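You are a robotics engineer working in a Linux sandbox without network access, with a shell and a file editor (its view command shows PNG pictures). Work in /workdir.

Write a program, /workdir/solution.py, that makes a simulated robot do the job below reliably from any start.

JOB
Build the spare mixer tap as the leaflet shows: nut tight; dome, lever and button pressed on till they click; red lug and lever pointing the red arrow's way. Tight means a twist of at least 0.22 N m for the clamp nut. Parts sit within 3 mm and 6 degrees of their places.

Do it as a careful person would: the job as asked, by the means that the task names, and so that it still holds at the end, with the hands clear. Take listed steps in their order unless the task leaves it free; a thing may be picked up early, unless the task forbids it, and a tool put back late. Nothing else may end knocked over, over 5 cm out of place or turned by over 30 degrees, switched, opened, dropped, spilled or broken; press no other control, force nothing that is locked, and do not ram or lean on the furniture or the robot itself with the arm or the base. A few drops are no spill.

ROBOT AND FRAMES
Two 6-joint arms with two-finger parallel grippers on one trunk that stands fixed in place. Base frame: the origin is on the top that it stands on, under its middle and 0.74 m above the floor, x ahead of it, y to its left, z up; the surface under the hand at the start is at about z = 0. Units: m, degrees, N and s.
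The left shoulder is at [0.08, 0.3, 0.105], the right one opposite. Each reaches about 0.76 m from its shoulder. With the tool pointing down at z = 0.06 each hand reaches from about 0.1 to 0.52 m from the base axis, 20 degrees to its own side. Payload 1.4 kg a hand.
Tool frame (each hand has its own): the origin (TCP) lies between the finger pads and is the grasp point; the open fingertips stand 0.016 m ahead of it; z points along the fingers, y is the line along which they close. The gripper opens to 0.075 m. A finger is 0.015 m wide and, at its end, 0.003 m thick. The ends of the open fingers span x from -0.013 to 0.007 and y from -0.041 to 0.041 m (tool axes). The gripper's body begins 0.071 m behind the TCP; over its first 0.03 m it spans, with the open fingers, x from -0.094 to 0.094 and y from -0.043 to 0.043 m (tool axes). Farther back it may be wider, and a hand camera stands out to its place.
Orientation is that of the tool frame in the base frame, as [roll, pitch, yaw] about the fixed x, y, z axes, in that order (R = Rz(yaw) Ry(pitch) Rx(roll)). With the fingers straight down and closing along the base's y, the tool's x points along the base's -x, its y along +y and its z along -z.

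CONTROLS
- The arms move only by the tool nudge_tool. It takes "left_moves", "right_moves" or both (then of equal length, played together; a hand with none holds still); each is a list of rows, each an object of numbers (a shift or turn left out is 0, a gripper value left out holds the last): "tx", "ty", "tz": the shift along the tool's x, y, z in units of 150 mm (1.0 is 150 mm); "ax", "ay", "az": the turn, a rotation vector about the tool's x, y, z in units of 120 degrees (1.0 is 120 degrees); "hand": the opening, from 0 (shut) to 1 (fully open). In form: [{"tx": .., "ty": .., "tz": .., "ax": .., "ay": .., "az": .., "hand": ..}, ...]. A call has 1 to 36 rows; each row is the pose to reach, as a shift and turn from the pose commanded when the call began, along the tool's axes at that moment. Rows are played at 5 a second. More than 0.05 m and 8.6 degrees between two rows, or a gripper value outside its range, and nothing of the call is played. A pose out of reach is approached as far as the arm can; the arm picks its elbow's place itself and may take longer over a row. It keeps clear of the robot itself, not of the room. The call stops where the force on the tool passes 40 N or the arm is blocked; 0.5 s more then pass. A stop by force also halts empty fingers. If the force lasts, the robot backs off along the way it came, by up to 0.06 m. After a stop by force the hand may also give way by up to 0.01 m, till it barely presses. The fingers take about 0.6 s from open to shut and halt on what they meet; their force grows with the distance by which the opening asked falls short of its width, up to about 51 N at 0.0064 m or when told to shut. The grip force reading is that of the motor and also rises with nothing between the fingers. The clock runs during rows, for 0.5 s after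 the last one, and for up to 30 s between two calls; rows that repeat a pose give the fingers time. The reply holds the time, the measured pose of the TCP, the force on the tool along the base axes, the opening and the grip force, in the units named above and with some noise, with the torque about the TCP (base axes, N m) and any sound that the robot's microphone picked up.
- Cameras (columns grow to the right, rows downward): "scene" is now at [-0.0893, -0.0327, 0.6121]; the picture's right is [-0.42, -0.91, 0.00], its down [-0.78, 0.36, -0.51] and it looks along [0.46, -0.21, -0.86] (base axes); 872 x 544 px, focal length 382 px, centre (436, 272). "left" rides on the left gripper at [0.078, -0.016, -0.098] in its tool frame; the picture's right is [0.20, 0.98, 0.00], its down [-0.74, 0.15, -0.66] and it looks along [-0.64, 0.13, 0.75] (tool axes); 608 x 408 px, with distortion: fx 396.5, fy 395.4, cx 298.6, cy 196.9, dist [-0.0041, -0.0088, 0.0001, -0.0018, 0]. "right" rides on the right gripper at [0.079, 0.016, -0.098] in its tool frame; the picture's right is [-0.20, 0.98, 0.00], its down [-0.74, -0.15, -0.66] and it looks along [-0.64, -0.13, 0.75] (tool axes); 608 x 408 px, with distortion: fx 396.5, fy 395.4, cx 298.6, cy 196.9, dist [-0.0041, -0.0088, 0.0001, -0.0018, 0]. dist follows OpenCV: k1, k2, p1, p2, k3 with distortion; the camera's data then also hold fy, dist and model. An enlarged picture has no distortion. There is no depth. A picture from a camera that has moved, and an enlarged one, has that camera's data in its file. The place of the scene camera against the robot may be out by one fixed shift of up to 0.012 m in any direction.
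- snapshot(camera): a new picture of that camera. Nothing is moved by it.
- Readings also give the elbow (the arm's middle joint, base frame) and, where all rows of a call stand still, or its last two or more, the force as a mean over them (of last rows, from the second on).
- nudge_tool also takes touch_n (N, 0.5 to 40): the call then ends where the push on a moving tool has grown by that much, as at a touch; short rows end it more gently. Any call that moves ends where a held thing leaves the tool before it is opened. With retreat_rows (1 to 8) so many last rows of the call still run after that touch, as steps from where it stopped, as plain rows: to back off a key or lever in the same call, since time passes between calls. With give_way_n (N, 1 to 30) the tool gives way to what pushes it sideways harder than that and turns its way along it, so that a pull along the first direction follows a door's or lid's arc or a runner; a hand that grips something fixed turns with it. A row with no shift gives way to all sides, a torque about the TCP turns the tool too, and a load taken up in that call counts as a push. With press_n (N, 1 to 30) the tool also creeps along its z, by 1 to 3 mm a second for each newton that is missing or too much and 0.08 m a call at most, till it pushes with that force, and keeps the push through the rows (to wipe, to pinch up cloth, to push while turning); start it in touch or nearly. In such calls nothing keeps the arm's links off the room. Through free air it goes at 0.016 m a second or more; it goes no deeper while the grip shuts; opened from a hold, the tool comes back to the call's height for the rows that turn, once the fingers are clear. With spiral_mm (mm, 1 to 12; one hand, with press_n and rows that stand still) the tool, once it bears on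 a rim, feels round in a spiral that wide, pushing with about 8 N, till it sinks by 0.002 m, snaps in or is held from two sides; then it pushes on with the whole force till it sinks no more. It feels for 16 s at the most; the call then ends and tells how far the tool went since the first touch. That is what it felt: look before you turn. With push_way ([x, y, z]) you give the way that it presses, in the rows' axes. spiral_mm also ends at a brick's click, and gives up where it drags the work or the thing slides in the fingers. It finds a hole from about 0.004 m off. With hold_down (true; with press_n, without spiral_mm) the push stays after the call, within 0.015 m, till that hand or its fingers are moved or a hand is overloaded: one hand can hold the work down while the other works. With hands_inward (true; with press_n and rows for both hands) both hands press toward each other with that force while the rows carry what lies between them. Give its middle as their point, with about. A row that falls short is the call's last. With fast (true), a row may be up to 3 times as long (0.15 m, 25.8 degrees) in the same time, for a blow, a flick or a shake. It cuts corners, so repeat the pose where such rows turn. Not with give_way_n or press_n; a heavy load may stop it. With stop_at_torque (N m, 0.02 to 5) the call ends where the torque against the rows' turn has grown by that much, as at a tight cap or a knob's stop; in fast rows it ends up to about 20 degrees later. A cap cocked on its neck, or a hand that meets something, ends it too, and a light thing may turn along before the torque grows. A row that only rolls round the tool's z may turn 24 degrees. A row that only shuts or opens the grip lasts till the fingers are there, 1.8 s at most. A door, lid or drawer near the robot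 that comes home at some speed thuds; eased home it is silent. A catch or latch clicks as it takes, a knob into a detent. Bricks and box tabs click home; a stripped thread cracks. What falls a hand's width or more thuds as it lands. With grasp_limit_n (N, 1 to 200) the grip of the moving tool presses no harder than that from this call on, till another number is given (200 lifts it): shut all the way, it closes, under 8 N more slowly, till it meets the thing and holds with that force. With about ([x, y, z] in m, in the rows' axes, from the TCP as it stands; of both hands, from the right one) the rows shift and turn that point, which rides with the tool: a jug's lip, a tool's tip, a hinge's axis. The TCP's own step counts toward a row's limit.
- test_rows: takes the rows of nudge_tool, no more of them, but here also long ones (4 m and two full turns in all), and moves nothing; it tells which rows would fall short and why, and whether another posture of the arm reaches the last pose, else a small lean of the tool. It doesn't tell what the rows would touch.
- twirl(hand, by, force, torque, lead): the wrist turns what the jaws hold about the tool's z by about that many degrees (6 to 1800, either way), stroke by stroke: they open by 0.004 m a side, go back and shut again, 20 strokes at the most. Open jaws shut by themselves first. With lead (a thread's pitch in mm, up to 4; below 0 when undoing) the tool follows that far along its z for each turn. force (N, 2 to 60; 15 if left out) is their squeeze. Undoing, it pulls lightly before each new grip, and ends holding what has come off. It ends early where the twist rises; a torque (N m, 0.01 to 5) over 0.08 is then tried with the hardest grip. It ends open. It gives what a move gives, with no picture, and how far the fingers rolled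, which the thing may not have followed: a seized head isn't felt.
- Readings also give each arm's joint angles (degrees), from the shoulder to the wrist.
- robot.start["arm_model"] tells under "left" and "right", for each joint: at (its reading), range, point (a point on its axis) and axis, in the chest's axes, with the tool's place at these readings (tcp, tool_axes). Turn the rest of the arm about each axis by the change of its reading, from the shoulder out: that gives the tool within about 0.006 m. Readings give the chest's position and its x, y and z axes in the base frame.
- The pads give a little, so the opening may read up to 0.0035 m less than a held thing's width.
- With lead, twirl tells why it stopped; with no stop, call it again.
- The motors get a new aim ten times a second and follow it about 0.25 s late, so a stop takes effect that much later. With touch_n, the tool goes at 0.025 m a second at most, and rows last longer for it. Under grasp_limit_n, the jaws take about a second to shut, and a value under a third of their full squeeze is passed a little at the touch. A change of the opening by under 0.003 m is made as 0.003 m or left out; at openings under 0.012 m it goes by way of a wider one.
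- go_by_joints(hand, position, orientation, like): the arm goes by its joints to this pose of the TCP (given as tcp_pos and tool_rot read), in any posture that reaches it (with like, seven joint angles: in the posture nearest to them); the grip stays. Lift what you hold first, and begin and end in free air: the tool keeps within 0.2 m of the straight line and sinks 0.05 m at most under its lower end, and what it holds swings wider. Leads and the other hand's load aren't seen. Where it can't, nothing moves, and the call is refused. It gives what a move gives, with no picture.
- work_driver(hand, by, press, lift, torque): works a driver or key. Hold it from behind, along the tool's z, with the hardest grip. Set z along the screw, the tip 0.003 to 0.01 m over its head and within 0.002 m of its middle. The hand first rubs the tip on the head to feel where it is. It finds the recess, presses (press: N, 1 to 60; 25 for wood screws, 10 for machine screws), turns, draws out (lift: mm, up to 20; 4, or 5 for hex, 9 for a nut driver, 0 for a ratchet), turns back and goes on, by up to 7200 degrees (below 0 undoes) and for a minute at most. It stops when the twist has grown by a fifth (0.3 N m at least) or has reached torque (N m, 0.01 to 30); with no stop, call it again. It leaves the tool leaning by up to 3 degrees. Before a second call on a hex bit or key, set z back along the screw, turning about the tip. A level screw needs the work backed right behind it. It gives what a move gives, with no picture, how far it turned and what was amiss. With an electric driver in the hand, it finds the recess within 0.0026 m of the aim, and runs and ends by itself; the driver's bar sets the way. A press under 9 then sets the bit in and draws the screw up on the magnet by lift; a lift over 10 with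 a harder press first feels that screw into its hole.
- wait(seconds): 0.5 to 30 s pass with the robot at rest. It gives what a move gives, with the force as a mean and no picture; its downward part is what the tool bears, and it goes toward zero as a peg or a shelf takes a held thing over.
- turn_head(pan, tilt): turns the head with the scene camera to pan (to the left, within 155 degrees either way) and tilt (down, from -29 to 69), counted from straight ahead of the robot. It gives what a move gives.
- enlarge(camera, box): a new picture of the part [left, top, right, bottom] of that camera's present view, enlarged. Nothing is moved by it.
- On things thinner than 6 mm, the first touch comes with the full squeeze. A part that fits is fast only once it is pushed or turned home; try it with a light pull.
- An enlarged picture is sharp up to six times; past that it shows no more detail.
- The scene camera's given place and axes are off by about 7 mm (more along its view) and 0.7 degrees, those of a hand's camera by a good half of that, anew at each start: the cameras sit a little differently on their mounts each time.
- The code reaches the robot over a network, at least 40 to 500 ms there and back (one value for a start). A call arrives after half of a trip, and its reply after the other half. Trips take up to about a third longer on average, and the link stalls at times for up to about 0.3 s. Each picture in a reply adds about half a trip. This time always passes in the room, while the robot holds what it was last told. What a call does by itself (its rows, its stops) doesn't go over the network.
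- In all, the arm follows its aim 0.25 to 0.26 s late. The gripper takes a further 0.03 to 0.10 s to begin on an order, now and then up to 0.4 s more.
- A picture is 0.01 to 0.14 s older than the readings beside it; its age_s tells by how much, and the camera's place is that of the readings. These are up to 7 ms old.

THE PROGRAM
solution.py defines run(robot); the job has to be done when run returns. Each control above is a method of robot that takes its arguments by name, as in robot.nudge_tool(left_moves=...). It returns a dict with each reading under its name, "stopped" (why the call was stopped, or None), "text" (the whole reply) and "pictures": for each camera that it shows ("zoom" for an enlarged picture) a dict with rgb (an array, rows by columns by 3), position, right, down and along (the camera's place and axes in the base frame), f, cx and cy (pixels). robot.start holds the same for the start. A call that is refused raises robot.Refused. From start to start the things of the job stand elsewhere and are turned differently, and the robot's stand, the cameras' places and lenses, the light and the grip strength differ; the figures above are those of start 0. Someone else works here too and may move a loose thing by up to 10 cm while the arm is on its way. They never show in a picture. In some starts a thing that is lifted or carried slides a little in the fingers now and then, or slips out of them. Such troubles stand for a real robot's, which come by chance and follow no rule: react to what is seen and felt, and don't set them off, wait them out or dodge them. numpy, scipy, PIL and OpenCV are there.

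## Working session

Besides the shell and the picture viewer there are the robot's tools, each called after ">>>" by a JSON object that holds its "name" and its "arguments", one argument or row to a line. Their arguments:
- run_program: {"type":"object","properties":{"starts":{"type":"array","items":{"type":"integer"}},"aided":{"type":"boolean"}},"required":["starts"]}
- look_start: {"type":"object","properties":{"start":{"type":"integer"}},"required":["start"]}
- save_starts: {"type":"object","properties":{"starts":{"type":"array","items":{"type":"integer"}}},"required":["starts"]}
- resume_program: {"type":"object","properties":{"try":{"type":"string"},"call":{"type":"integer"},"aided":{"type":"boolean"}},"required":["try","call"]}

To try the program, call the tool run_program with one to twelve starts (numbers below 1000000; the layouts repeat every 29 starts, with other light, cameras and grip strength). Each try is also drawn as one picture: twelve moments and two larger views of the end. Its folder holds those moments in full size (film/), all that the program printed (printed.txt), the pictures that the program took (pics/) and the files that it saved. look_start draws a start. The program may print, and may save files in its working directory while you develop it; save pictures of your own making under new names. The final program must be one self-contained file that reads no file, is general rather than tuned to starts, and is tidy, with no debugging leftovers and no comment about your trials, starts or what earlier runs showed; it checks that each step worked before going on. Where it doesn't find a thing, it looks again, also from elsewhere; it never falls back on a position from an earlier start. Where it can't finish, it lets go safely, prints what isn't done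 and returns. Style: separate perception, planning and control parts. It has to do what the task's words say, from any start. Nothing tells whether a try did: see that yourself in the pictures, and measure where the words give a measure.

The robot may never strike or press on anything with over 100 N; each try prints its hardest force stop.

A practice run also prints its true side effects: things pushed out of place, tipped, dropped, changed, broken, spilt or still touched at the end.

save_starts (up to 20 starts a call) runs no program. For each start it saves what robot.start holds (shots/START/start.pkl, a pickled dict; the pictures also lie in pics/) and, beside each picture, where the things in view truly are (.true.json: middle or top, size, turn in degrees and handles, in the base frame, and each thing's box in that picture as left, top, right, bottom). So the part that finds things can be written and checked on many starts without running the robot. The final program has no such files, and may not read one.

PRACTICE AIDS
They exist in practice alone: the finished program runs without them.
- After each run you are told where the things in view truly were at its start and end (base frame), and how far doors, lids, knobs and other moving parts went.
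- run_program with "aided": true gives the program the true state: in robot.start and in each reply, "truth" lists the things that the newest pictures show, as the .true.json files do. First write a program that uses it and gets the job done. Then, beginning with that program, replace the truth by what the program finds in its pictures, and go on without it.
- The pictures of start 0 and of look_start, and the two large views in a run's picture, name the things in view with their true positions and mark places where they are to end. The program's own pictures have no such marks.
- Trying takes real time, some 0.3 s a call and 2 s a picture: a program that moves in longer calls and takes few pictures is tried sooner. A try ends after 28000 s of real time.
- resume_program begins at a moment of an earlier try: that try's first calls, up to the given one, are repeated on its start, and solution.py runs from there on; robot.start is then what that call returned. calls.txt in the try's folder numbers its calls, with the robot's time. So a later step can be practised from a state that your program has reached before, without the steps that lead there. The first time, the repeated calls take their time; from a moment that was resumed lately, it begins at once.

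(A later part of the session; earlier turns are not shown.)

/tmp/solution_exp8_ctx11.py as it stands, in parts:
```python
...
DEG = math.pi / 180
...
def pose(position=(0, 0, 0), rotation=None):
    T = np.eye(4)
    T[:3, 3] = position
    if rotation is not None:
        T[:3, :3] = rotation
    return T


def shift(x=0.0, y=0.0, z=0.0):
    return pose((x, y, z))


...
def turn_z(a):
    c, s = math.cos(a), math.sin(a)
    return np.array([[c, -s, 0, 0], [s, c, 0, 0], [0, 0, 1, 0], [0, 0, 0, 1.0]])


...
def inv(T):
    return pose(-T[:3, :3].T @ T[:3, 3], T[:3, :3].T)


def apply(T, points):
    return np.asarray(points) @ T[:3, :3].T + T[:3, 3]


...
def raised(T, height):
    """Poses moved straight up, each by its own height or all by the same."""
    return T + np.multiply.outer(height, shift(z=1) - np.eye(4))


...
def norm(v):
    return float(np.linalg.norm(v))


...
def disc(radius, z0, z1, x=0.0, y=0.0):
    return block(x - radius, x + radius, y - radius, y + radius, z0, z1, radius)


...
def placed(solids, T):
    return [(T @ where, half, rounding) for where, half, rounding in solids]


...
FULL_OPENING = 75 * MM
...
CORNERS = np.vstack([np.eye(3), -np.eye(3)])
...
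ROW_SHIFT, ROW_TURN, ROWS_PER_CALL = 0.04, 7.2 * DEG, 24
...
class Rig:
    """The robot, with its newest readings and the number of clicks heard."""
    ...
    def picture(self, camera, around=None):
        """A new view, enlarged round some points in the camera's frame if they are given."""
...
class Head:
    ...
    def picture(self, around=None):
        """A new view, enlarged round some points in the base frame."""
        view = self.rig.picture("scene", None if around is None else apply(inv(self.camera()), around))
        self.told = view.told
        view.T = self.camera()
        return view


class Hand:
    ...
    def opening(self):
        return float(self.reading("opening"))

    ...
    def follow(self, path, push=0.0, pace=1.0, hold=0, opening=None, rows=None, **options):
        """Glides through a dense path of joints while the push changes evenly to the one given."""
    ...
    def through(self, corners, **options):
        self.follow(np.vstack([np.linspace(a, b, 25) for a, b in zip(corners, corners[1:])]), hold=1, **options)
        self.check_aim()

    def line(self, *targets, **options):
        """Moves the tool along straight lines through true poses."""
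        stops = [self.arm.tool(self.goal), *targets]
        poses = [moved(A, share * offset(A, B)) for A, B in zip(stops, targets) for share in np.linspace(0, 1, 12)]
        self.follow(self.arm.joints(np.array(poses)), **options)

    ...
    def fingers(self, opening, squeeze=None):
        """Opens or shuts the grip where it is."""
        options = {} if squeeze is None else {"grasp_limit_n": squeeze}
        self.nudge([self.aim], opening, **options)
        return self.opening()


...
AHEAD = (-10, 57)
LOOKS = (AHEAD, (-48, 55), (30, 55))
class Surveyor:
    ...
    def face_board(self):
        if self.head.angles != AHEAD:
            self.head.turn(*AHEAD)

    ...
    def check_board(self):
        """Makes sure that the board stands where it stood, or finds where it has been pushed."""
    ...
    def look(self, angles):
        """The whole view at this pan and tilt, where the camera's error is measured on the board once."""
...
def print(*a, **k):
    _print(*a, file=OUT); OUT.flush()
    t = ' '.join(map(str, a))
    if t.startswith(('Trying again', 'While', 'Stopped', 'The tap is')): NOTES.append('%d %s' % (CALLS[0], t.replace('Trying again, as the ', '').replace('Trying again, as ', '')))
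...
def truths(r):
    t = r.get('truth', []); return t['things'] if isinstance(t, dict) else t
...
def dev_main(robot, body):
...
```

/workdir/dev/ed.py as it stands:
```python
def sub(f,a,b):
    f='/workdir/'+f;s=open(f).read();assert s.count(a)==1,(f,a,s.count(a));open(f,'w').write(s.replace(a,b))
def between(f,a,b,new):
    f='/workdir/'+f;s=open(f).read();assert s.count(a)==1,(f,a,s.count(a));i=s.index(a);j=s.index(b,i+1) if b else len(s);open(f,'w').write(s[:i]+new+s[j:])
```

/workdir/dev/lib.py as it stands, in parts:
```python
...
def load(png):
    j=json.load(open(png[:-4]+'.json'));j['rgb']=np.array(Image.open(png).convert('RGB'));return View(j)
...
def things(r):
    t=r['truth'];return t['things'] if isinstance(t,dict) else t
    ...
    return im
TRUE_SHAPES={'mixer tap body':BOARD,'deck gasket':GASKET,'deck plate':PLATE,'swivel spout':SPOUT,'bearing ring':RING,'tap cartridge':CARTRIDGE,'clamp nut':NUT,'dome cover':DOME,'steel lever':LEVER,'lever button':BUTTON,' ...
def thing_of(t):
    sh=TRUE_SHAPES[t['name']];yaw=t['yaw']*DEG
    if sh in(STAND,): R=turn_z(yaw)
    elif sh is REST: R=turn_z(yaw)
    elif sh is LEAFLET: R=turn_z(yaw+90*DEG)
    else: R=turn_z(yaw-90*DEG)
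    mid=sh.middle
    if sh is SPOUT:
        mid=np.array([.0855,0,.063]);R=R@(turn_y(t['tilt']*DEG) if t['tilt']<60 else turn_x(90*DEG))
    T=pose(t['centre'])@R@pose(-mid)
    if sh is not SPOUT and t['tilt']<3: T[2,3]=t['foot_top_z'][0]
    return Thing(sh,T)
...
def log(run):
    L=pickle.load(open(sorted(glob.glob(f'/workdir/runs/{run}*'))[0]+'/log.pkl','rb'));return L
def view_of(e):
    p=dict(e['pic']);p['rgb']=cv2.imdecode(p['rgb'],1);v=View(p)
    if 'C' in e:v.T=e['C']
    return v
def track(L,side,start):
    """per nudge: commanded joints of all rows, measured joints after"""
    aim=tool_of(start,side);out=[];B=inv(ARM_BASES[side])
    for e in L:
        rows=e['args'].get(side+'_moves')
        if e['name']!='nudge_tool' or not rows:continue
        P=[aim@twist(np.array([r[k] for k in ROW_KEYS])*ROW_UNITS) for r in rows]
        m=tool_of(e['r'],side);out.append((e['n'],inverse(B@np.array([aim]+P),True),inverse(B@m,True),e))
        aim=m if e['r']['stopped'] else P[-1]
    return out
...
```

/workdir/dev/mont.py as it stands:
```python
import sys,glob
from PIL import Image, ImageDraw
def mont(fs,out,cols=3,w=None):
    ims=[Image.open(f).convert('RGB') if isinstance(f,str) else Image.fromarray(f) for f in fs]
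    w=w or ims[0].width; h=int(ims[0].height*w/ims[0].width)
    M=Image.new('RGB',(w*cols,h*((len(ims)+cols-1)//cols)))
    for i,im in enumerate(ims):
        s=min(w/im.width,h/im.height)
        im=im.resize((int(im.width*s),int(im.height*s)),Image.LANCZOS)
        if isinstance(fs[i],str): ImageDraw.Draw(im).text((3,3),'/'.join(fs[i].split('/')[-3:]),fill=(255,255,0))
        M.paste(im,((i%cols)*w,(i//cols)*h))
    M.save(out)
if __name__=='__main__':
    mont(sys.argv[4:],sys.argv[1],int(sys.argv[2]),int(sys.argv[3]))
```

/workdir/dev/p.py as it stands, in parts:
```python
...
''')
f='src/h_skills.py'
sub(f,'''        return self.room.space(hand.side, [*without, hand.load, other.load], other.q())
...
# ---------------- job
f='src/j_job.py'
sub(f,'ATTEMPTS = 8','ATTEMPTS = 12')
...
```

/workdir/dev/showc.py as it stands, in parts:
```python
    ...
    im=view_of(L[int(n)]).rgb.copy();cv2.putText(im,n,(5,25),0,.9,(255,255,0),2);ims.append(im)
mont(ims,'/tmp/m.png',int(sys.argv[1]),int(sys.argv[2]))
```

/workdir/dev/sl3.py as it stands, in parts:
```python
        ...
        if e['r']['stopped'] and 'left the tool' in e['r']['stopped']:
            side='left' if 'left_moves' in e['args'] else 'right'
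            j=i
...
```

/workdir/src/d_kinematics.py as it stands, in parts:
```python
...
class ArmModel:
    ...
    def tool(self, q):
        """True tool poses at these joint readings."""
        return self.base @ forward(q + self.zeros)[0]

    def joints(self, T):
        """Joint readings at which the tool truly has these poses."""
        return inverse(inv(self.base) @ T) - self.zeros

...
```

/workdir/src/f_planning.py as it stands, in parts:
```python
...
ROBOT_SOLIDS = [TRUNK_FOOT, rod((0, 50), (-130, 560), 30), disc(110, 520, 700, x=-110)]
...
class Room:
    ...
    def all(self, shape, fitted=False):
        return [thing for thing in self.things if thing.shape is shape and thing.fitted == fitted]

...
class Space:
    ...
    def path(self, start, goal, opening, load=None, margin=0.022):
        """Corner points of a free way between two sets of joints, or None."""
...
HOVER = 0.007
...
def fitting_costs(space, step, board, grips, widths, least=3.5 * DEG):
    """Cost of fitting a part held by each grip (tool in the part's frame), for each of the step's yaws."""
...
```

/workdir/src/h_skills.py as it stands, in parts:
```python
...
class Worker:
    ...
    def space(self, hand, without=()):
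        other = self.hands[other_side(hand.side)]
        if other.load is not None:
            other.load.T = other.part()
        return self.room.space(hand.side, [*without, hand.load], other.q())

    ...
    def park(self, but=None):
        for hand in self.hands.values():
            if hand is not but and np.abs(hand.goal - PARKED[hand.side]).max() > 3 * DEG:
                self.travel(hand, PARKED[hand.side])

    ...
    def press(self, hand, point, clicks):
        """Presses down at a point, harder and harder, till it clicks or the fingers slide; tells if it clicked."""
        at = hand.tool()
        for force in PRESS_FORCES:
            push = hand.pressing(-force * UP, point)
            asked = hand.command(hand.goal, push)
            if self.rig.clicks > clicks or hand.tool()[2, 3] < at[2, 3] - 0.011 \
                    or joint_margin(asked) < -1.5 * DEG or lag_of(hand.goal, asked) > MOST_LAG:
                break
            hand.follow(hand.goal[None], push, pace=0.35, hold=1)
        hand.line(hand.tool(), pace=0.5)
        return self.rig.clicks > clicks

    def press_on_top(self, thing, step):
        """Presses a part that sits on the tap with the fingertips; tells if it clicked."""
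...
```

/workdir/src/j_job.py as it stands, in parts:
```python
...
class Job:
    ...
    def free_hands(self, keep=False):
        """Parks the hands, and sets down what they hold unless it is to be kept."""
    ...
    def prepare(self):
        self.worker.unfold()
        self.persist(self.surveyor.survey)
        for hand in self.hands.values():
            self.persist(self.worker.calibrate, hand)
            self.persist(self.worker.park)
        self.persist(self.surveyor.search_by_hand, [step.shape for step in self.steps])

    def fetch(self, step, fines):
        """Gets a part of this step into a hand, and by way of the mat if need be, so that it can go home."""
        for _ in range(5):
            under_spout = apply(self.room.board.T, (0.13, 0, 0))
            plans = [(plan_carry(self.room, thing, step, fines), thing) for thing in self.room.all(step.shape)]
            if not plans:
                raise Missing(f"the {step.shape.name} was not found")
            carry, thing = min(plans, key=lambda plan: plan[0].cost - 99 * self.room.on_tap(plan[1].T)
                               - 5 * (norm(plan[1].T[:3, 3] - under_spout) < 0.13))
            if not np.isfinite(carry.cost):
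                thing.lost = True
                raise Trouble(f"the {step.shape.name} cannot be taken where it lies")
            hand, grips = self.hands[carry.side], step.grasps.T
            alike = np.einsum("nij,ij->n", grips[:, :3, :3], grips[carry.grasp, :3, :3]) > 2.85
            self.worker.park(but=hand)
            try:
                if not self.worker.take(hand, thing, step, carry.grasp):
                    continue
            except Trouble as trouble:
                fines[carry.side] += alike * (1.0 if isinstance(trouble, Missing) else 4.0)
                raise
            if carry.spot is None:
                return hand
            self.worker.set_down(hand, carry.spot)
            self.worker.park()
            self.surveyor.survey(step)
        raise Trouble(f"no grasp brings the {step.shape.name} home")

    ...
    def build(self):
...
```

```bash
cd /workdir; python - <<'E'
import sys; sys.path.insert(0,'dev')
from ed import *
sub('src/h_skills.py','''        """Presses down at a point, harder and harder, till it clicks or the fingers slide; tells if it clicked."""
        at = hand.tool()
''','''        """Presses down at a point, harder and harder, till it clicks or the fingers slide; tells if it clicked."""
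        self.park(but=hand)
        at = hand.tool()
''')
sub('src/h_skills.py','''            hand.follow(hand.goal[None], push, pace=0.35, hold=1)
        hand.line(hand.tool(), pace=0.5)''','''            try:
                hand.follow(hand.goal[None], push, pace=0.35, hold=1)
            except Stopped:
                break
        hand.line(hand.tool(), pace=0.5)''')
sub('src/j_job.py','''            if carry.spot is None:
                return hand
''','''            if carry.spot is None:
                fines[carry.side] += 0.7 * alike
                return hand
''')
E
sed -n 60,140p dev/lib.py; cat build.py
cat > dev/exp9.py <<'E'
LIMIT=3000
DROP=[None]
_lc=Rig.call
def _dropping(self,name,**a):
    if DROP[0] is not None and name=='nudge_tool':
        rows=a.get('left_moves') or a.get('right_moves')
        k=DROP[0]
        for i,r in enumerate(rows):
            if i>=k: r['hand']=1.0
        DROP[0]=max(0,k-len(rows))
    return _lc(self,name,**a)
Rig.call=_dropping
def true_things(w):
    r=w.rig.readings; ts=[t for t in truths(r) if t['name'] in TRUE_SHAPES]
    b=[t for t in ts if t['name']=='mixer tap body'][0]
    B=pose((b['centre'][0],b['centre'][1],0))@turn_z((b['yaw']-90)*DEG)
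    return ts,w.room.board.T@inv(B)
def drop(job,step,rng,seen):
    w=job.worker; sv=job.surveyor
    before=sv.look(AHEAD); n0=CALLS[0]
    for t in truths(w.rig.readings): seen[t['name']+str(t['centre'])]=t
    t0=[t['centre'] for t in truths(w.rig.readings) if TRUE_SHAPES.get(t['name']) is step.shape]
    hand=job.fetch(step,{s:np.zeros(len(step.grasps.T)) for s in w.hands}); thing=hand.load
    costs=fitting_costs(w.room.space(hand.side,[thing]),step,w.room.board.T,inv(hand.held)[None],np.array([hand.opening()]),1*DEG)[0]
    q=hand.arm.joints(raised(w.room.board.T,0.012)@shift(z=step.entry+HOVER)@turn_z(step.yaws[costs.argmin()])@inv(hand.held))
    corners=w.space(hand).path(hand.goal,q,hand.opening(),(thing.shape,hand.held))
    rows=sum(max(np.abs(a-b).max()/ROW_TURN,norm(hand.arm.tool(a)[:3,3]-hand.arm.tool(b)[:3,3])/ROW_SHIFT) for a,b in zip(corners,corners[1:]))/0.8
    DROP[0]=int(rng.uniform(0.15,0.85)*rows)
    hand.width=0
    try: hand.through(corners,pace=0.8)
    except Trouble as e: print('drop trouble',e)
    DROP[0]=None; hand.load=None; hand.fingers(FULL_OPENING)
    w.room.things.remove(thing)
    job.free_hands()
    after=sv.look(AHEAD); n1=CALLS[0]
    ts,X=true_things(w)
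    new=[t for t in ts if TRUE_SHAPES[t['name']] is step.shape and all(norm(np.subtract(t['centre'],c))>0.004 for c in t0)]
    rec=dict(shape=step.shape.name,before=n0,after=n1,zoom=None,truth=None,X=X,old=thing.T)
    if not new:
        for ang in LOOKS[1:]:
            sv.look(ang); n1=CALLS[0]
            new=[t for t in truths(w.rig.readings) if TRUE_SHAPES.get(t['name']) is step.shape and all(norm(np.subtract(t['centre'],c))>0.004 for c in t0)]
            if new: rec['side_look']=n1; break
    again=False
    if new:
        t=rec['truth']=new[-1]; c=apply(X,np.array(t['centre']))
        w.head.picture(c+(step.shape.radius+0.025)*CORNERS); rec['zoom']=CALLS[0]
        if t['tilt']<3 and t['foot_top_z'][0]<0.002 and step.shape.radius<0.06:
            th=thing_of(t); th.T=X@th.T; th.T[2,3]=0; w.room.things.append(th); again=True
        else:
            size=np.array(t['size'])*1e3/2 if 'size' in t else np.full(3,step.shape.radius*1e3)
            r=min(step.shape.radius*1e3,45)
            JUNK.append(placed([disc(r,0,t['foot_top_z'][1]*1e3)],pose((c[0],c[1],0)))[0]); ROBOT_SOLIDS.append(JUNK[-1])
        NOTES.append('%s t%d z%d'%(step.shape.name[:4],t['tilt'],t['foot_top_z'][0]*1e3))
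    else: NOTES.append(step.shape.name[:4]+' unseen')
    RECS.append(rec); pickle.dump(RECS,open('drops.pkl','wb'))
    sv.face_board()
    return again
RECS=[];JUNK=[]
def body(job):
    job.prepare(); rng=np.random.default_rng(int(abs(job.room.board.T[0,3])*1e6))
    steps=job.steps; built=rng.random()<0.5
    if built:
        job.steps=steps[:4]; job.point_spout=lambda yaw:None; job.make_way=lambda:None
        job.build()
    order=[steps[k] for k in ((9,5,8,6,7,4) if built else (9,5,8,6,7,4,3,1,0))]
    for step in order:
        for k in range(3):
            try:
                if not drop(job,step,rng,{}) : break
            except Trouble as e:
                print('trouble',e); NOTES.append(step.shape.name[:4]+' T'); DROP[0]=None; job.free_hands()
                try: job.surveyor.check_board()
                except Trouble: return
                break
def run(robot): dev_main(robot,body)
E
python build.py dev/exp9.py
```

```text
def rectify(view,T,x0,x1,y0,y1,px=4,grid=10,gain=1):
    """picture warped onto the plane z=0 of pose T (camera frame), mm ranges; x right, y up"""
    xs=np.arange(x0,x1,1/px);ys=np.arange(y1,y0,-1/px);X,Y=np.meshgrid(xs,ys)
    uv=view.pixels(apply(T,np.stack([X,Y,0*X],-1)*MM)).astype(np.float32)
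    im=cv2.remap(view.rgb,uv,None,cv2.INTER_CUBIC)
    if gain!=1: im=(255*(im/255.)**(1/gain)).astype(np.uint8)
    o=im.copy()
    for g in range(int(np.ceil(x0/grid))*grid,int(x1),grid):
        cv2.line(o,(int((g-x0)*px),0),(int((g-x0)*px),im.shape[0]),(255,0,0) if g==0 else (0,255,255),1)
    for g in range(int(np.ceil(y0/grid))*grid,int(y1),grid):
        cv2.line(o,(0,int((y1-g)*px)),(im.shape[1],int((y1-g)*px)),(255,0,0) if g==0 else (0,255,255),1)
    im=cv2.addWeighted(im,.7,o,.3,0)
    for g in range(int(np.ceil(x0/grid/2))*grid*2,int(x1),grid*2): cv2.putText(im,str(g),(int((g-x0)*px)+1,12),0,.4,(255,255,0),1)
    for g in range(int(np.ceil(y0/grid/2))*grid*2,int(y1),grid*2): cv2.putText(im,str(g),(1,int((y1-g)*px)-1),0,.4,(255,255,0),1)
    return im
TRUE_SHAPES={'mixer tap body':BOARD,'deck gasket':GASKET,'deck plate':PLATE,'swivel spout':SPOUT,'bearing ring':RING,'tap cartridge':CARTRIDGE,'clamp nut':NUT,'dome cover':DOME,'steel lever':LEVER,'lever button':BUTTON,'spout stand':STAND,'leaflet':LEAFLET,'plate rest':REST}
def thing_of(t):
    sh=TRUE_SHAPES[t['name']];yaw=t['yaw']*DEG
    if sh in(STAND,): R=turn_z(yaw)
    elif sh is REST: R=turn_z(yaw)
    elif sh is LEAFLET: R=turn_z(yaw+90*DEG)
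    else: R=turn_z(yaw-90*DEG)
    mid=sh.middle
    if sh is SPOUT:
        mid=np.array([.0855,0,.063]);R=R@(turn_y(t['tilt']*DEG) if t['tilt']<60 else turn_x(90*DEG))
    T=pose(t['centre'])@R@pose(-mid)
    if sh is not SPOUT and t['tilt']<3: T[2,3]=t['foot_top_z'][0]
    return Thing(sh,T)
def layout(st):
    out=[]
    for c in('scene','left','right'):
        for t in json.load(open(f'/workdir/shots/{st}/pics/000_{c}.true.json'))['things']:
            if t['name'] in TRUE_SHAPES and abs(t['centre'][1])<.8 and not any(o['name']==t['name'] and o['centre']==t['centre'] for o in out): out.append(t)
    return [thing_of(t) for t in out]
U6=np.r_[[1e3]*3,[1/DEG]*3]
SHAPES={s.name:s for s in TRUE_SHAPES.values()}
def log(run):
    L=pickle.load(open(sorted(glob.glob(f'/workdir/runs/{run}*'))[0]+'/log.pkl','rb'));return L
def view_of(e):
    p=dict(e['pic']);p['rgb']=cv2.imdecode(p['rgb'],1);v=View(p)
    if 'C' in e:v.T=e['C']
    return v
def track(L,side,start):
    """per nudge: commanded joints of all rows, measured joints after"""
    aim=tool_of(start,side);out=[];B=inv(ARM_BASES[side])
    for e in L:
        rows=e['args'].get(side+'_moves')
        if e['name']!='nudge_tool' or not rows:continue
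        P=[aim@twist(np.array([r[k] for k in ROW_KEYS])*ROW_UNITS) for r in rows]
        m=tool_of(e['r'],side);out.append((e['n'],inverse(B@np.array([aim]+P),True),inverse(B@m,True),e))
        aim=m if e['r']['stopped'] else P[-1]
    return out
def scatter(sets,out,cols=3,size=420):
    ims=[]
    for title,x,y,xr,yr in sets:
        im=np.full((size*2//3,size,3),255,np.uint8);H,W=im.shape[:2]
        fx=lambda v:int((v-xr[0])/(xr[1]-xr[0])*W);fy=lambda v:int(H-(v-yr[0])/(yr[1]-yr[0])*H)
        for g in np.linspace(*xr,9):cv2.line(im,(fx(g),0),(fx(g),H),(225,225,225));cv2.putText(im,'%.2g'%g,(fx(g),H-3),0,.35,(0,0,0))
        for g in np.linspace(*yr,9):cv2.line(im,(0,fy(g)),(W,fy(g)),(225,225,225));cv2.putText(im,'%.2g'%g,(2,fy(g)),0,.35,(0,0,0))
        for a,b in zip(x,y):cv2.circle(im,(fx(np.clip(a,*xr)),fy(np.clip(b,*yr))),2,(200,0,0),-1)
        cv2.putText(im,title,(40,15),0,.5,(0,0,200));ims.append(im)
    mont(ims,out,cols,size)
def jr(r,side):
    a=np.array(r[side+'_joint angles']);s=-1 if side=='left' else 1
    return np.array([s*a[0],a[1],a[3]-90,a[4],s*(90-a[5]),s*a[6]])*DEG
def items_from(run,name,ns,mesh,reach=.012,tilt=.006,yaw=.03):
    L=log(run);out=[]
    for n in ns:
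        e=L[[x['n'] for x in L].index(n)];v=view_of(e);W=e['world'];fing=(fingers_at(e['opening']),inv(e['mount']))
        ld=W['loads'].get(e['side'])
        if ld and W['things'][ld[0]][0]==name:T=e['C']@inv(e['mount'])@ld[1];tl=.08
        else:T=min([t[1] for t in W['things'] if t[0]==name],key=lambda T:norm(T[:3,3]-apply(e['C']@inv(e['mount']),[0,0,.05])));tl=tilt
        T,f=locate(v,mesh,T,[reach/2]*3+[tl,tl,yaw],[fing],reach)
        out.append(dict(view=v,T=inv(v.T)@T,blockers=[fing],T0=T,n=n,e=e))
    return out
def room_of(path):
    st=pickle.load(open(glob.glob('/workdir/runs/'+path)[0],'rb'));room=Room()
    room.things=[Thing(SHAPES[n],T,f) for n,T,f in st['world']['things']];room.walls,room.mat,room.board=st['walls'],st['mat'],room.all(BOARD,True)[0]
    for s,(h,a) in st['hands'].items():
        room.arms[s]=object.__new__(ArmModel);room.arms[s].__dict__.update(a)
    return room,st
#!/usr/bin/env python
"""build.py [exp file] [state.pkl]  -> solution.py"""
import sys,glob,base64,zlib
s=''.join(open(f).read() for f in sorted(glob.glob('/workdir/src/[a-y]_*.py')))
if len(sys.argv)>1:
    st=repr(base64.b64encode(zlib.compress(open(sys.argv[2],'rb').read()))) if len(sys.argv)>2 else 'None'
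    s+=open('/workdir/dev/hooks.py').read()+open('/workdir/dev/common.py').read()+'STATE='+st+'\n'+open(sys.argv[1]).read()
compile(s,'solution.py','exec');open('/workdir/solution.py','w').write(s);print(len(s.split('\n')),'lines')
3153 lines
```

>>> {"name": "run_program", "arguments": {
  "starts": [0,1],
  "aided": true
}}

```text
start 0: the program ran to its end; ended at 339 s after 214 calls; force stops 0; side effects: none; picture: runs/025_start0/film.png
truly, at the start (base frame, m): mixer tap body middle [0.318, -0.182, 0.064], turned -88.0 degrees; deck gasket middle [0.238, 0.066, 0.016], turned -3.0 degrees; deck plate middle [0.242, 0.158, 0.02], turned -3.0 degrees; swivel spout middle [0.42, -0.645, 0.023], turned 26.0 degrees; bearing ring middle [0.244, -0.691, 0.004], turned -87.0 degrees; tap cartridge middle [0.639, -0.425, 0.026], turned -30.0 degrees; clamp nut middle [0.324, -0.392, 0.009], turned 35.0 degrees; dome cover middle [0.253, -0.532, 0.013], turned -77.0 degrees; steel lever middle [0.117, -0.549, 0.017], turned -99.0 degrees; lever button middle [0.159, -0.207, 0.005], turned -44.0 degrees; spout stand middle [0.453, -0.495, 0.029], turned -90.0 degrees; leaflet middle [0.539, -0.115, 0.133], turned -94.0 degrees; plate rest middle [0.24, 0.112, 0.007], turned -93.0 degrees
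truly, at the end (base frame, m): mixer tap body middle [0.318, -0.182, 0.064], turned -88.0 degrees; deck gasket middle [0.238, 0.066, 0.016], turned -3.0 degrees; deck plate middle [0.242, 0.158, 0.02], turned -3.0 degrees; bearing ring middle [0.134, -0.377, 0.004], turned -10.0 degrees; swivel spout middle [0.463, -0.571, 0.026], turned 79.0 degrees; bearing ring middle [0.342, -0.322, 0.045], turned 126.0 degrees; tap cartridge middle [0.363, -0.364, 0.013], turned -179.0 degrees; clamp nut middle [0.325, -0.355, 0.009], turned 31.0 degrees; dome cover middle [0.381, -0.285, 0.054], turned -41.0 degrees; steel lever middle [0.221, -0.363, 0.014], turned -168.0 degrees; lever button middle [0.228, -0.173, 0.005], turned 161.0 degrees
done 0 butt t180 z0 | cart t90 z-8 | leve t90 z-11 | clam t0 z0 | clam T | dome t0 z0 | dome t0 z41 | bear t180 z41 | spou t75 z-33 | deck T | gask T

start 1: the program ran to its end; ended at 388 s after 225 calls; force stops 0; side effects: none; picture: runs/025_start1/film.png
truly, at the start (base frame, m): mixer tap body middle [0.329, 0.231, 0.064], turned -81.0 degrees; deck gasket middle [0.29, 0.468, 0.016], turned 6.0 degrees; deck plate middle [0.28, 0.559, 0.02], turned 6.0 degrees; bearing ring middle [0.317, 0.003, 0.004], turned -156.0 degrees; swivel spout middle [0.5, -0.089, 0.028], turned 112.0 degrees; bearing ring middle [0.327, -0.247, 0.004], turned -91.0 degrees; tap cartridge middle [0.029, -0.107, 0.026], turned 132.0 degrees; clamp nut middle [0.129, 0.066, 0.009], turned 5.0 degrees; dome cover middle [0.107, -0.158, 0.013], turned -9.0 degrees; steel lever middle [0.17, -0.065, 0.017], turned 112.0 degrees; lever button middle [0.46, 0.36, 0.005], turned 106.0 degrees; leaflet middle [0.604, 0.27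, 0.133], turned -90.0 degrees; spout stand middle [0.502, -0.11, 0.029], turned -61.0 degrees; plate rest middle [0.285, 0.514, 0.007], turned -84.0 degrees
truly, at the end (base frame, m): mixer tap body middle [0.329, 0.231, 0.064], turned -81.0 degrees; deck gasket middle [0.29, 0.468, 0.016], turned 6.0 degrees; deck plate middle [0.28, 0.559, 0.02], turned 6.0 degrees; bearing ring middle [0.393, 0.095, 0.045], turned -128.0 degrees; swivel spout middle [0.513, -0.124, 0.026], turned 98.0 degrees; bearing ring middle [0.327, -0.247, 0.004], turned -91.0 degrees; tap cartridge middle [0.084, -0.127, 0.015], turned 136.0 degrees; clamp nut middle [0.3, 0.15, 0.05], turned 49.0 degrees; dome cover middle [0.107, -0.158, 0.013], turned -9.0 degrees; steel lever middle [0.221, -0.035, 0.013], turned -156.0 degrees
done 0 butt t0 z0 | butt T | cart t90 z-5 | leve t155 z-14 | clam t0 z0 | clam t0 z0 | clam t0 z41 | dome T | bear t0 z0 | bear t0 z0 | bear t0 z41 | spou t74 z-36 | deck T | gask T
```

```bash
cd /workdir; grep -h -B3 "^trouble" runs/025_*/out.txt | cut -c1-170; python - <<'E'
import sys; sys.path.insert(0,'dev')
import os; os.chdir('dev')
from lib import *
ims=[]
for d in sorted(glob.glob('../runs/025_*')):
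    L={e['n']:e for e in pickle.load(open(d+'/log.pkl','rb'))}
    for r in pickle.load(open(d+'/drops.pkl','rb')):
        if r['zoom'] and (r['truth']['tilt']>3 or r['truth']['foot_top_z'][0]>.002):
            im=view_of(L[r['zoom']]).rgb[:,150:-150].copy(); cv2.putText(im,'%s %d'%(r['shape'],r['truth']['tilt']),(5,30),0,1,(255,255,0),2); ims.append(im)
print(r['truth'])
mont(ims,'/tmp/m.png',6,300)
E
```

```text
   [140 227s] fingers miss [-0.16  1.39  2.51  0.05 -0.49  0.06] F [-0.1  1.2  0. ] M [-0.01  0.    0.02] op 74.9 0.0
   [142 232s] travel miss [ 0.06 -0.52 -0.83  0.08  0.51 -0.31] F [ 0.4 -0.2 -0.2] M [0.01 0.05 0.  ] op 74.9 0.0
== [145 232s] clamp nut [ 332.87 -344.58    0.  ] left inf 0 None
trouble the clamp nut cannot be taken where it lies
--
   [204 330s] fingers miss [-1.57  4.53 10.88  2.23 -1.27  0.64] F [ 1.4 -0.1  1. ] M [-0.01  0.01 -0.01] op 74.9 0.0
   [206 336s] travel miss [-0.24  2.64 -0.56 -0.3   0.34 -0.03] F [1.3 1.5 1.4] M [-0.03  0.   -0.03] op 74.9 0.1
== [209 336s] deck plate [247.55 168.09  14.07] left inf 0 None
trouble the deck plate cannot be taken where it lies
[211 336s] front board 0.91 501 [ 324.4  -171.63   -0.12] -178 0 [ 0.05  0.02 -0.12 -0.01  0.   -0.01]
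== [212 336s] gasket [243.55  75.9   13.82] left inf 0 None
trouble the gasket cannot be taken where it lies
--
== [67 111s] button [418.69 292.68   0.  ] left 1.9 431 None
   [68 116s] travel miss [-0.16 -0.3  -0.38  0.06  0.15  0.13] F [-0.1 -1.2 -0.7] M [-0.02 -0.03 -0.02] op 32.8 0.0
[69 116s] front button 0.00 0 [418.69 292.68   0.  ] 12 0 [0. 0. 0. 0. 0. 0.]
trouble the button is not where it was
--
[149 261s] front dome 0.65 236 [ 103.59 -158.75    2.51] -0 0 [-2.94 -0.62  2.28 -0.36  0.24 -0.  ]
   [152 265s] settled miss [ 0.34  3.25  0.31  0.71  0.13 -0.05] F [-0.7  1.1  1.9] M [-0.1   0.04  0.  ] op 65.9 0.1
  [155 268.8] None right hand out of reach, approached as far as the arm can: row 1 (row 1: the arm would meet the robot's body; short by 0.003 m and 1.0 degrees)
trouble the right arm was stopped: out of reach
--
   [214 375s] fingers miss [-1.82  4.68 40.17  6.13 -3.3   1.21] F [-1.1 -0.5 -0.6] M [ 0.01  0.01 -0.01] op 74.9 0.2
   [217 384s] travel miss [-1.09  0.87  3.69 -0.92 -0.28  0.46] F [ 0.5  0.2 -0.3] M [-0.03  0.01  0.01] op 74.9 0.0
== [220 384s] deck plate [272.54 560.37  14.06] left inf 0 None
trouble the deck plate cannot be taken where it lies
[222 384s] front board 0.92 435 [324.36 232.6    0.01] -170 0 [-0.01  0.    0.01 -0.01 -0.01 -0.01]
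== [223 384s] gasket [283.06 468.59  13.79] left inf 0 None
trouble the gasket cannot be taken where it lies
{'name': 'swivel spout', 'centre': [0.513, -0.124, 0.026], 'size': [0.049, 0.22, 0.126], 'yaw': 98.0, 'tilt': 74, 'foot_top_z': [-0.036, 0.088]}
```

View /tmp/m.png

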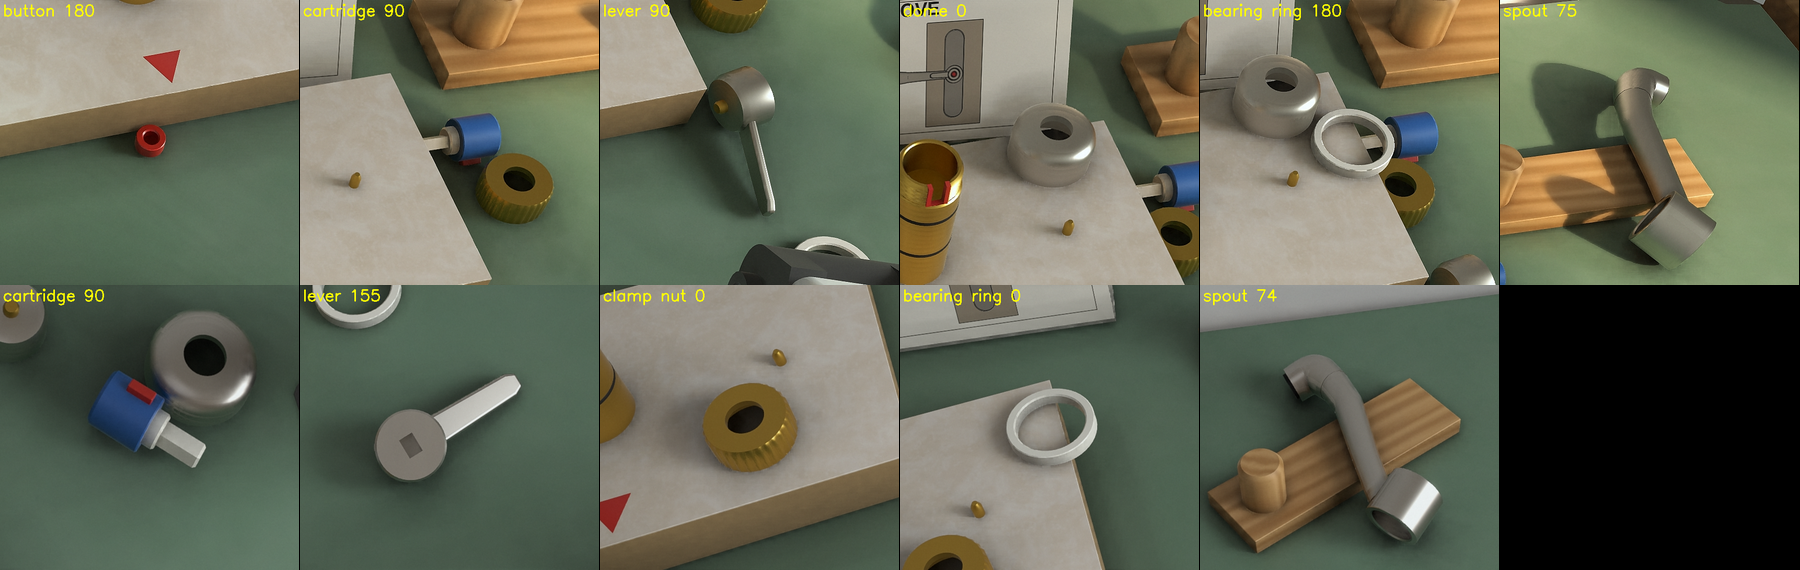

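```bash
cd /workdir; cat dev/exp10.py | head -60; cat src/d_kinematics.py
```

```text
def probe(job):
    w=job.worker; w.unfold(); rng=np.random.default_rng(1); out=[]
    for side,count in (('right',1100),('left',300)):
        h=w.hands[side]; B=ARM_BASES[side]; sg=1 if side=='left' else -1
        start=np.array([0,0,10,60,0,0])*DEG
        h.through([h.goal,FOLDED,start])
        n=0
        while n<count:
            kind=rng.random()
            if kind<.6:
                a=rng.uniform(-2.4,2.4); r=rng.uniform(.05,.2); p=B[:3,3]*(1,1,0)+(r*math.cos(a),r*math.sin(a),rng.uniform(.015,.2))
            elif kind<.8: p=np.array([rng.uniform(0,.2),rng.uniform(-.25,.25),rng.uniform(.015,.3)])
            else: p=np.array([rng.uniform(-.05,.25),-sg*rng.uniform(.05,.3),rng.uniform(.015,.2)])
            T=pose(p)@tool_axes(rng.uniform(0,6.283),rng.uniform(-40,55)*DEG)@turn_x(rng.normal(0,.1))
            q=inverse(inv(B)@T)
            if not joint_margin(q)>1*DEG: continue
            c=apply(B,ball_centres(q,.075))
            if (c[:,2]-BALL_RADII).min()<-.005: continue
            g=min(distance(BARRED[0],c[:len(HAND_BALLS)],HAND_BALLS[:,3]).min(),distance(BARRED[1],c,BALL_RADII).min())
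            if not -.03<g<.035: continue
            s=np.r_[np.linspace(0,.7,9)[1:],np.linspace(.7,1,27)[1:]]
            Q=start+s[:,None]*(q-start); P=B@forward(Q)[0]
            rows=[dict(zip(ROW_KEYS,map(float,untwist(inv(h.aim)@X)/ROW_UNITS))) for X in P]
            try: r=w.rig.robot.test_rows(**{side+'_moves':rows})
            except w.rig.robot.Refused as e: print('refused',e); n+=1; continue
            out.append((side,Q,r['text'])); n+=1
        h.through([start,FOLDED,PARKED[side]])
    pickle.dump(out,open('probes.pkl','wb'))
def run(robot): dev_main(robot,probe)


# ======================================================================================
# KINEMATICS of one arm in the frame of its own base; all functions take stacks of inputs
# ======================================================================================

ARM_BASES = {"left": shift(0.06, 0.3, 0.105), "right": shift(0.06, -0.3, 0.105)}
SHOULDER, UPPER_ARM, FOREARM, WRIST = 0.02, 0.264, (0.245, 0.06), 0.074
TOOL_OFFSET = np.array([0.044, 0.0, 0.1663])
TOOL_AXES = np.array([[0, 0, 1.0], [0, 1, 0], [-1, 0, 0]])
JOINT_LOW = np.array([-140, -80, -68, -88, -88, -118]) * DEG
JOINT_HIGH = np.array([140, 110, 66, 88, 88, 118]) * DEG
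JOINT_STIFFNESS = np.array([80, 80, 80, 10, 10, 10.0])


def turns(axis, angles):
    """Stack of rotation matrices about the x (0), y (1) or z (2) axis."""
    R = np.zeros(np.shape(angles) + (3, 3))
    i, j = (axis + 1) % 3, (axis + 2) % 3
    R[..., axis, axis] = 1
    R[..., i, i] = R[..., j, j] = np.cos(angles)
    R[..., j, i] = np.sin(angles)
    R[..., i, j] = -R[..., j, i]
    return R


def forward(q):
    """Tool pose, the points of shoulder, elbow, forearm end and wrist, and the axis of the fifth joint."""
    swing, upper, fore, pitch = q[..., 0], q[..., 1], q[..., 1:3].sum(-1), q[..., 1:4].sum(-1)
    out = np.cumsum([SHOULDER + 0 * upper, UPPER_ARM * np.sin(upper),
                     FOREARM[0] * np.cos(fore) + FOREARM[1] * np.sin(fore), WRIST * np.cos(pitch)], axis=0)
    high = np.cumsum([0 * upper, UPPER_ARM * np.cos(upper),
                      FOREARM[1] * np.cos(fore) - FOREARM[0] * np.sin(fore), -WRIST * np.sin(pitch)], axis=0)
    points = np.moveaxis(np.stack([out * np.cos(swing), out * np.sin(swing), high], -1), 0, -2)
    link = turns(2, swing) @ turns(1, pitch)
    T = np.zeros(q.shape[:-1] + (4, 4))
    T[..., :3, :3] = link @ turns(2, q[..., 4]) @ turns(0, q[..., 5]) @ TOOL_AXES
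    T[..., :3, 3] = points[..., 3, :] + T[..., :3, :3] @ TOOL_OFFSET
    T[..., 3, 3] = 1
    return T, points, link[..., 2]


def inverse(T, stretch=False):
    """Joint angles for tool poses; where they are out of reach, not-a-number or else the arm stretched."""
    R = T[..., :3, :3]
    wrist = T[..., :3, 3] - R @ TOOL_OFFSET
    swing = np.arctan2(wrist[..., 1], wrist[..., 0])
    M = turns(2, -swing) @ R @ TOOL_AXES.T
    pitch = np.arctan2(-M[..., 2, 0], M[..., 0, 0])
    out = np.hypot(wrist[..., 0], wrist[..., 1]) - SHOULDER - WRIST * np.cos(pitch)
    high = wrist[..., 2] + WRIST * np.sin(pitch)
    fore = math.hypot(*FOREARM)
    cosine = (out ** 2 + high ** 2 - UPPER_ARM ** 2 - fore ** 2) / (2 * UPPER_ARM * fore)
    bend = np.arccos(np.where(np.abs(cosine) <= 1, cosine, 1.0 if stretch else np.nan))
    upper = np.arctan2(out, high) - np.arctan2(fore * np.sin(bend), UPPER_ARM + fore * np.cos(bend))
    elbow = bend - math.pi / 2 + math.atan2(FOREARM[1], FOREARM[0])
    return np.stack([swing, upper, elbow, pitch - upper - elbow, np.arcsin(np.clip(M[..., 1, 0], -1, 1)),
                     np.arctan2(-M[..., 1, 2], M[..., 1, 1])], -1)


def joint_margin(q):
    """Least distance of any joint from its end, or of the wrist from where the first joint would lose its say."""
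    upper, fore, pitch = q[..., 1], q[..., 1:3].sum(-1), q[..., 1:4].sum(-1)
    out = SHOULDER + UPPER_ARM * np.sin(upper) + FOREARM[0] * np.cos(fore) + FOREARM[1] * np.sin(fore) \
        + WRIST * np.cos(pitch)
    return np.nan_to_num(np.minimum(np.minimum(q - JOINT_LOW, JOINT_HIGH - q).min(-1), (out - 0.05) / 0.25), nan=-9.0)


def jacobian(q, point):
    """For each joint, the shift of a point that rides on the tool and the tool's turn (6 x 6)."""
    T, points, fifth = forward(q)
    level = np.stack([-np.sin(q[..., 0]), np.cos(q[..., 0]), 0 * q[..., 0]], -1)
    axes = np.stack([UP + 0 * level, level, level, level, fifth, T[..., :3, 2]], -2)
    levers = point[..., None, :] - np.concatenate([0 * points[..., :1, :], points, points[..., 3:, :]], -2)
    return np.concatenate([np.cross(axes, levers), axes], -1)


def strain(q, wrench):
    """How far the soft joints have to be asked beyond q for a force and a torque at the tool's origin."""
    return jacobian(q, forward(q)[0][..., :3, 3]) @ wrench / JOINT_STIFFNESS


def tool_axes(heading, lean):
    """Tool pose with the fingers down, leaning forward toward the heading."""
    return turn_z(heading) @ turn_y(-lean) @ np.diag([-1.0, 1, -1, 1])


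def hand_balls():
    """Balls (x, y, z, radius in metres) that cover the hand, and which finger (-1, 0, 1) moves each."""
    finger = [(5, 1.3, 15, 1.4), (-4, 1.3, 15, 1.4), (5, 1.6, 9, 1.7), (-9, 1.6, 9, 1.7), (4.5, 2.2, 2, 2.3),
              (-16, 2.2, 2, 2.3), (3.5, 3, -7, 3.1), (-22, 3, -7, 3.1), (2.5, 4.2, -17, 4.3), (-14, 4.2, -17, 4.3),
              (-29, 4.2, -17, 4.3), (0.5, 7.2, -29, 6), (-20, 7, -29, 6), (-39, 7, -29, 6), (-1, 10.5, -42, 8),
              (-28, 10, -42, 8), (-54, 9, -45, 7), (-72, 9, -50, 7), (-3, 13, -59, 10), (-30, 13, -59, 10),
              (-60, 13, -59, 10), (-89, 10, -55, 8)]
    body = [(x, y, -78, 12) for x in (-2, -23, -44, -65, -86) for y in (-34, 0, 34)]
    body += [(-44, 0, -105, 32), (-84, 0, -98, 20), (-44, 0, -140, 32), (5, 0, -121, 10), (30, 0, -119, 13),
             (55, 0, -117, 16), (87, 14, -111, 23), (87, -14, -111, 23)]
    balls = np.array(finger + [(x, -y, z, r) for x, y, z, r in finger] + body) * MM
    return balls, np.repeat([1, -1, 0], [len(finger), len(finger), len(body)])


HAND_BALLS, BALL_FINGER = hand_balls()
CAMERA_BALLS = np.flatnonzero(HAND_BALLS[:, 0] > 0.08)
# Balls on the links: shares of shoulder, elbow, forearm end and wrist, offset along the fifth joint, radius.
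LINK_BALLS = np.array([(0.75, 0.25, 0, 0, 0, 0.045), (0.5, 0.5, 0, 0, 0, 0.045), (0.25, 0.75, 0, 0, 0, 0.045),
                       (0, 1, 0, 0, 0, 0.06), (0, 0.75, 0.25, 0, 0, 0.065), (0, 0.5, 0.5, 0, 0, 0.055),
                       (0, 0.25, 0.75, 0, 0, 0.045), (0, 0, 1, 0, 0, 0.045), (0, 0, 0, 1, 0, 0.04),
                       (0, 0, 0, 1, 0.06, 0.042)])
BALL_RADII = np.r_[HAND_BALLS[:, 3], LINK_BALLS[:, 5]]
SIGHTING_WEIGHTS = 1 / np.array([0.5 * MM] * 3 + [0.0018] * 3)


def hand_ball_centres(T, opening):
    return carried(T, HAND_BALLS[:, :3] + np.multiply.outer(np.multiply.outer(opening, BALL_FINGER), (0, 0.5, 0)))


def ball_centres(q, opening):
    """Centres of the balls that cover hand and links."""
    T, points, fifth = forward(q)
    links = LINK_BALLS[:, :4] @ points + LINK_BALLS[:, 4:5] * fifth[..., None, :]
    return np.concatenate([hand_ball_centres(T, opening), links], -2)


def dip(T, level):
    """How far the fingertips of tools at these poses reach below a level."""
    tips = np.array([(FINGER_SECTIONS[-1][1], 0, FINGER_SECTIONS[-1][0]), (FINGER_FRONT, 0, FINGER_SECTIONS[-1][0])])
    return np.maximum(level - carried(T, tips * MM)[..., 2].min(-1), 0)


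class ArmModel:
    """One arm as it truly stands: its base, joint zeros and camera mount differ from what it reports."""

    SPREAD = np.r_[0.018, 0.012, 0.004, 0.012, 0.015, 0.015,
                   1e-4, 0.008, 0.008, 0.05, 0.05, 0.05,
                   0.0005, 0.0005, 0.0005, 0.004, 0.004, 0.004]

    def __init__(self, side, mount):
        self.side, self.seen_mount, self.sightings = side, mount, []
        self.adopt(np.zeros(len(self.SPREAD)))

    def adopt(self, x):
        self.x = x
        self.base, self.zeros, self.mount = moved(ARM_BASES[self.side], x[:6]), x[6:12], moved(self.seen_mount, x[12:])

    def tool(self, q):
        """True tool poses at these joint readings."""
        return self.base @ forward(q + self.zeros)[0]

    def joints(self, T):
        """Joint readings at which the tool truly has these poses."""
        return inverse(inv(self.base) @ T) - self.zeros

    def margin(self, q):
        return np.minimum(joint_margin(q), joint_margin(q + self.zeros))

    def balls(self, q, opening):
        return apply(self.base, ball_centres(q + self.zeros, opening))

    def sensitivity(self, q, point):
        """How much each unknown shows, in standard errors, in a view of a point from each set of joints."""
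        x, cameras = self.x, []
        for step in np.vstack([0 * x, np.diag(self.SPREAD) * 0.01]):
            self.adopt(x + step)
            cameras.append(self.tool(q) @ self.mount)
        self.adopt(x)
        D = np.array(cameras[1:]) @ np.linalg.inv(cameras[0])
        effect = np.concatenate([D[..., :3, :3] @ point + D[..., :3, 3] - point, D[..., (2, 0, 1), (1, 2, 0)]], -1)
        return (effect * SIGHTING_WEIGHTS * 100).transpose(1, 2, 0)

    def learn(self, q, seen, truth, weights):
        """Takes in that a thing with the pose truth showed at the pose seen (camera frame), and refits."""
        self.sightings.append((q, seen, truth, weights))
        qs, seens, truths, weights = (np.array(column) for column in zip(*self.sightings))

        def misses(x):
            self.adopt(x)
            T = self.tool(qs) @ self.mount @ seens
            turn = Rotation.from_matrix(T[:, :3, :3] @ truths[:, :3, :3].transpose(0, 2, 1)).as_rotvec()
            miss = (np.c_[T[:, :3, 3] - truths[:, :3, 3], turn] * weights).ravel()
            return np.r_[miss / (1 + (miss / 2.5) ** 2) ** 0.25, x / self.SPREAD]

        self.adopt(least_squares(misses, self.x, x_scale=self.SPREAD, max_nfev=15).x)
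```

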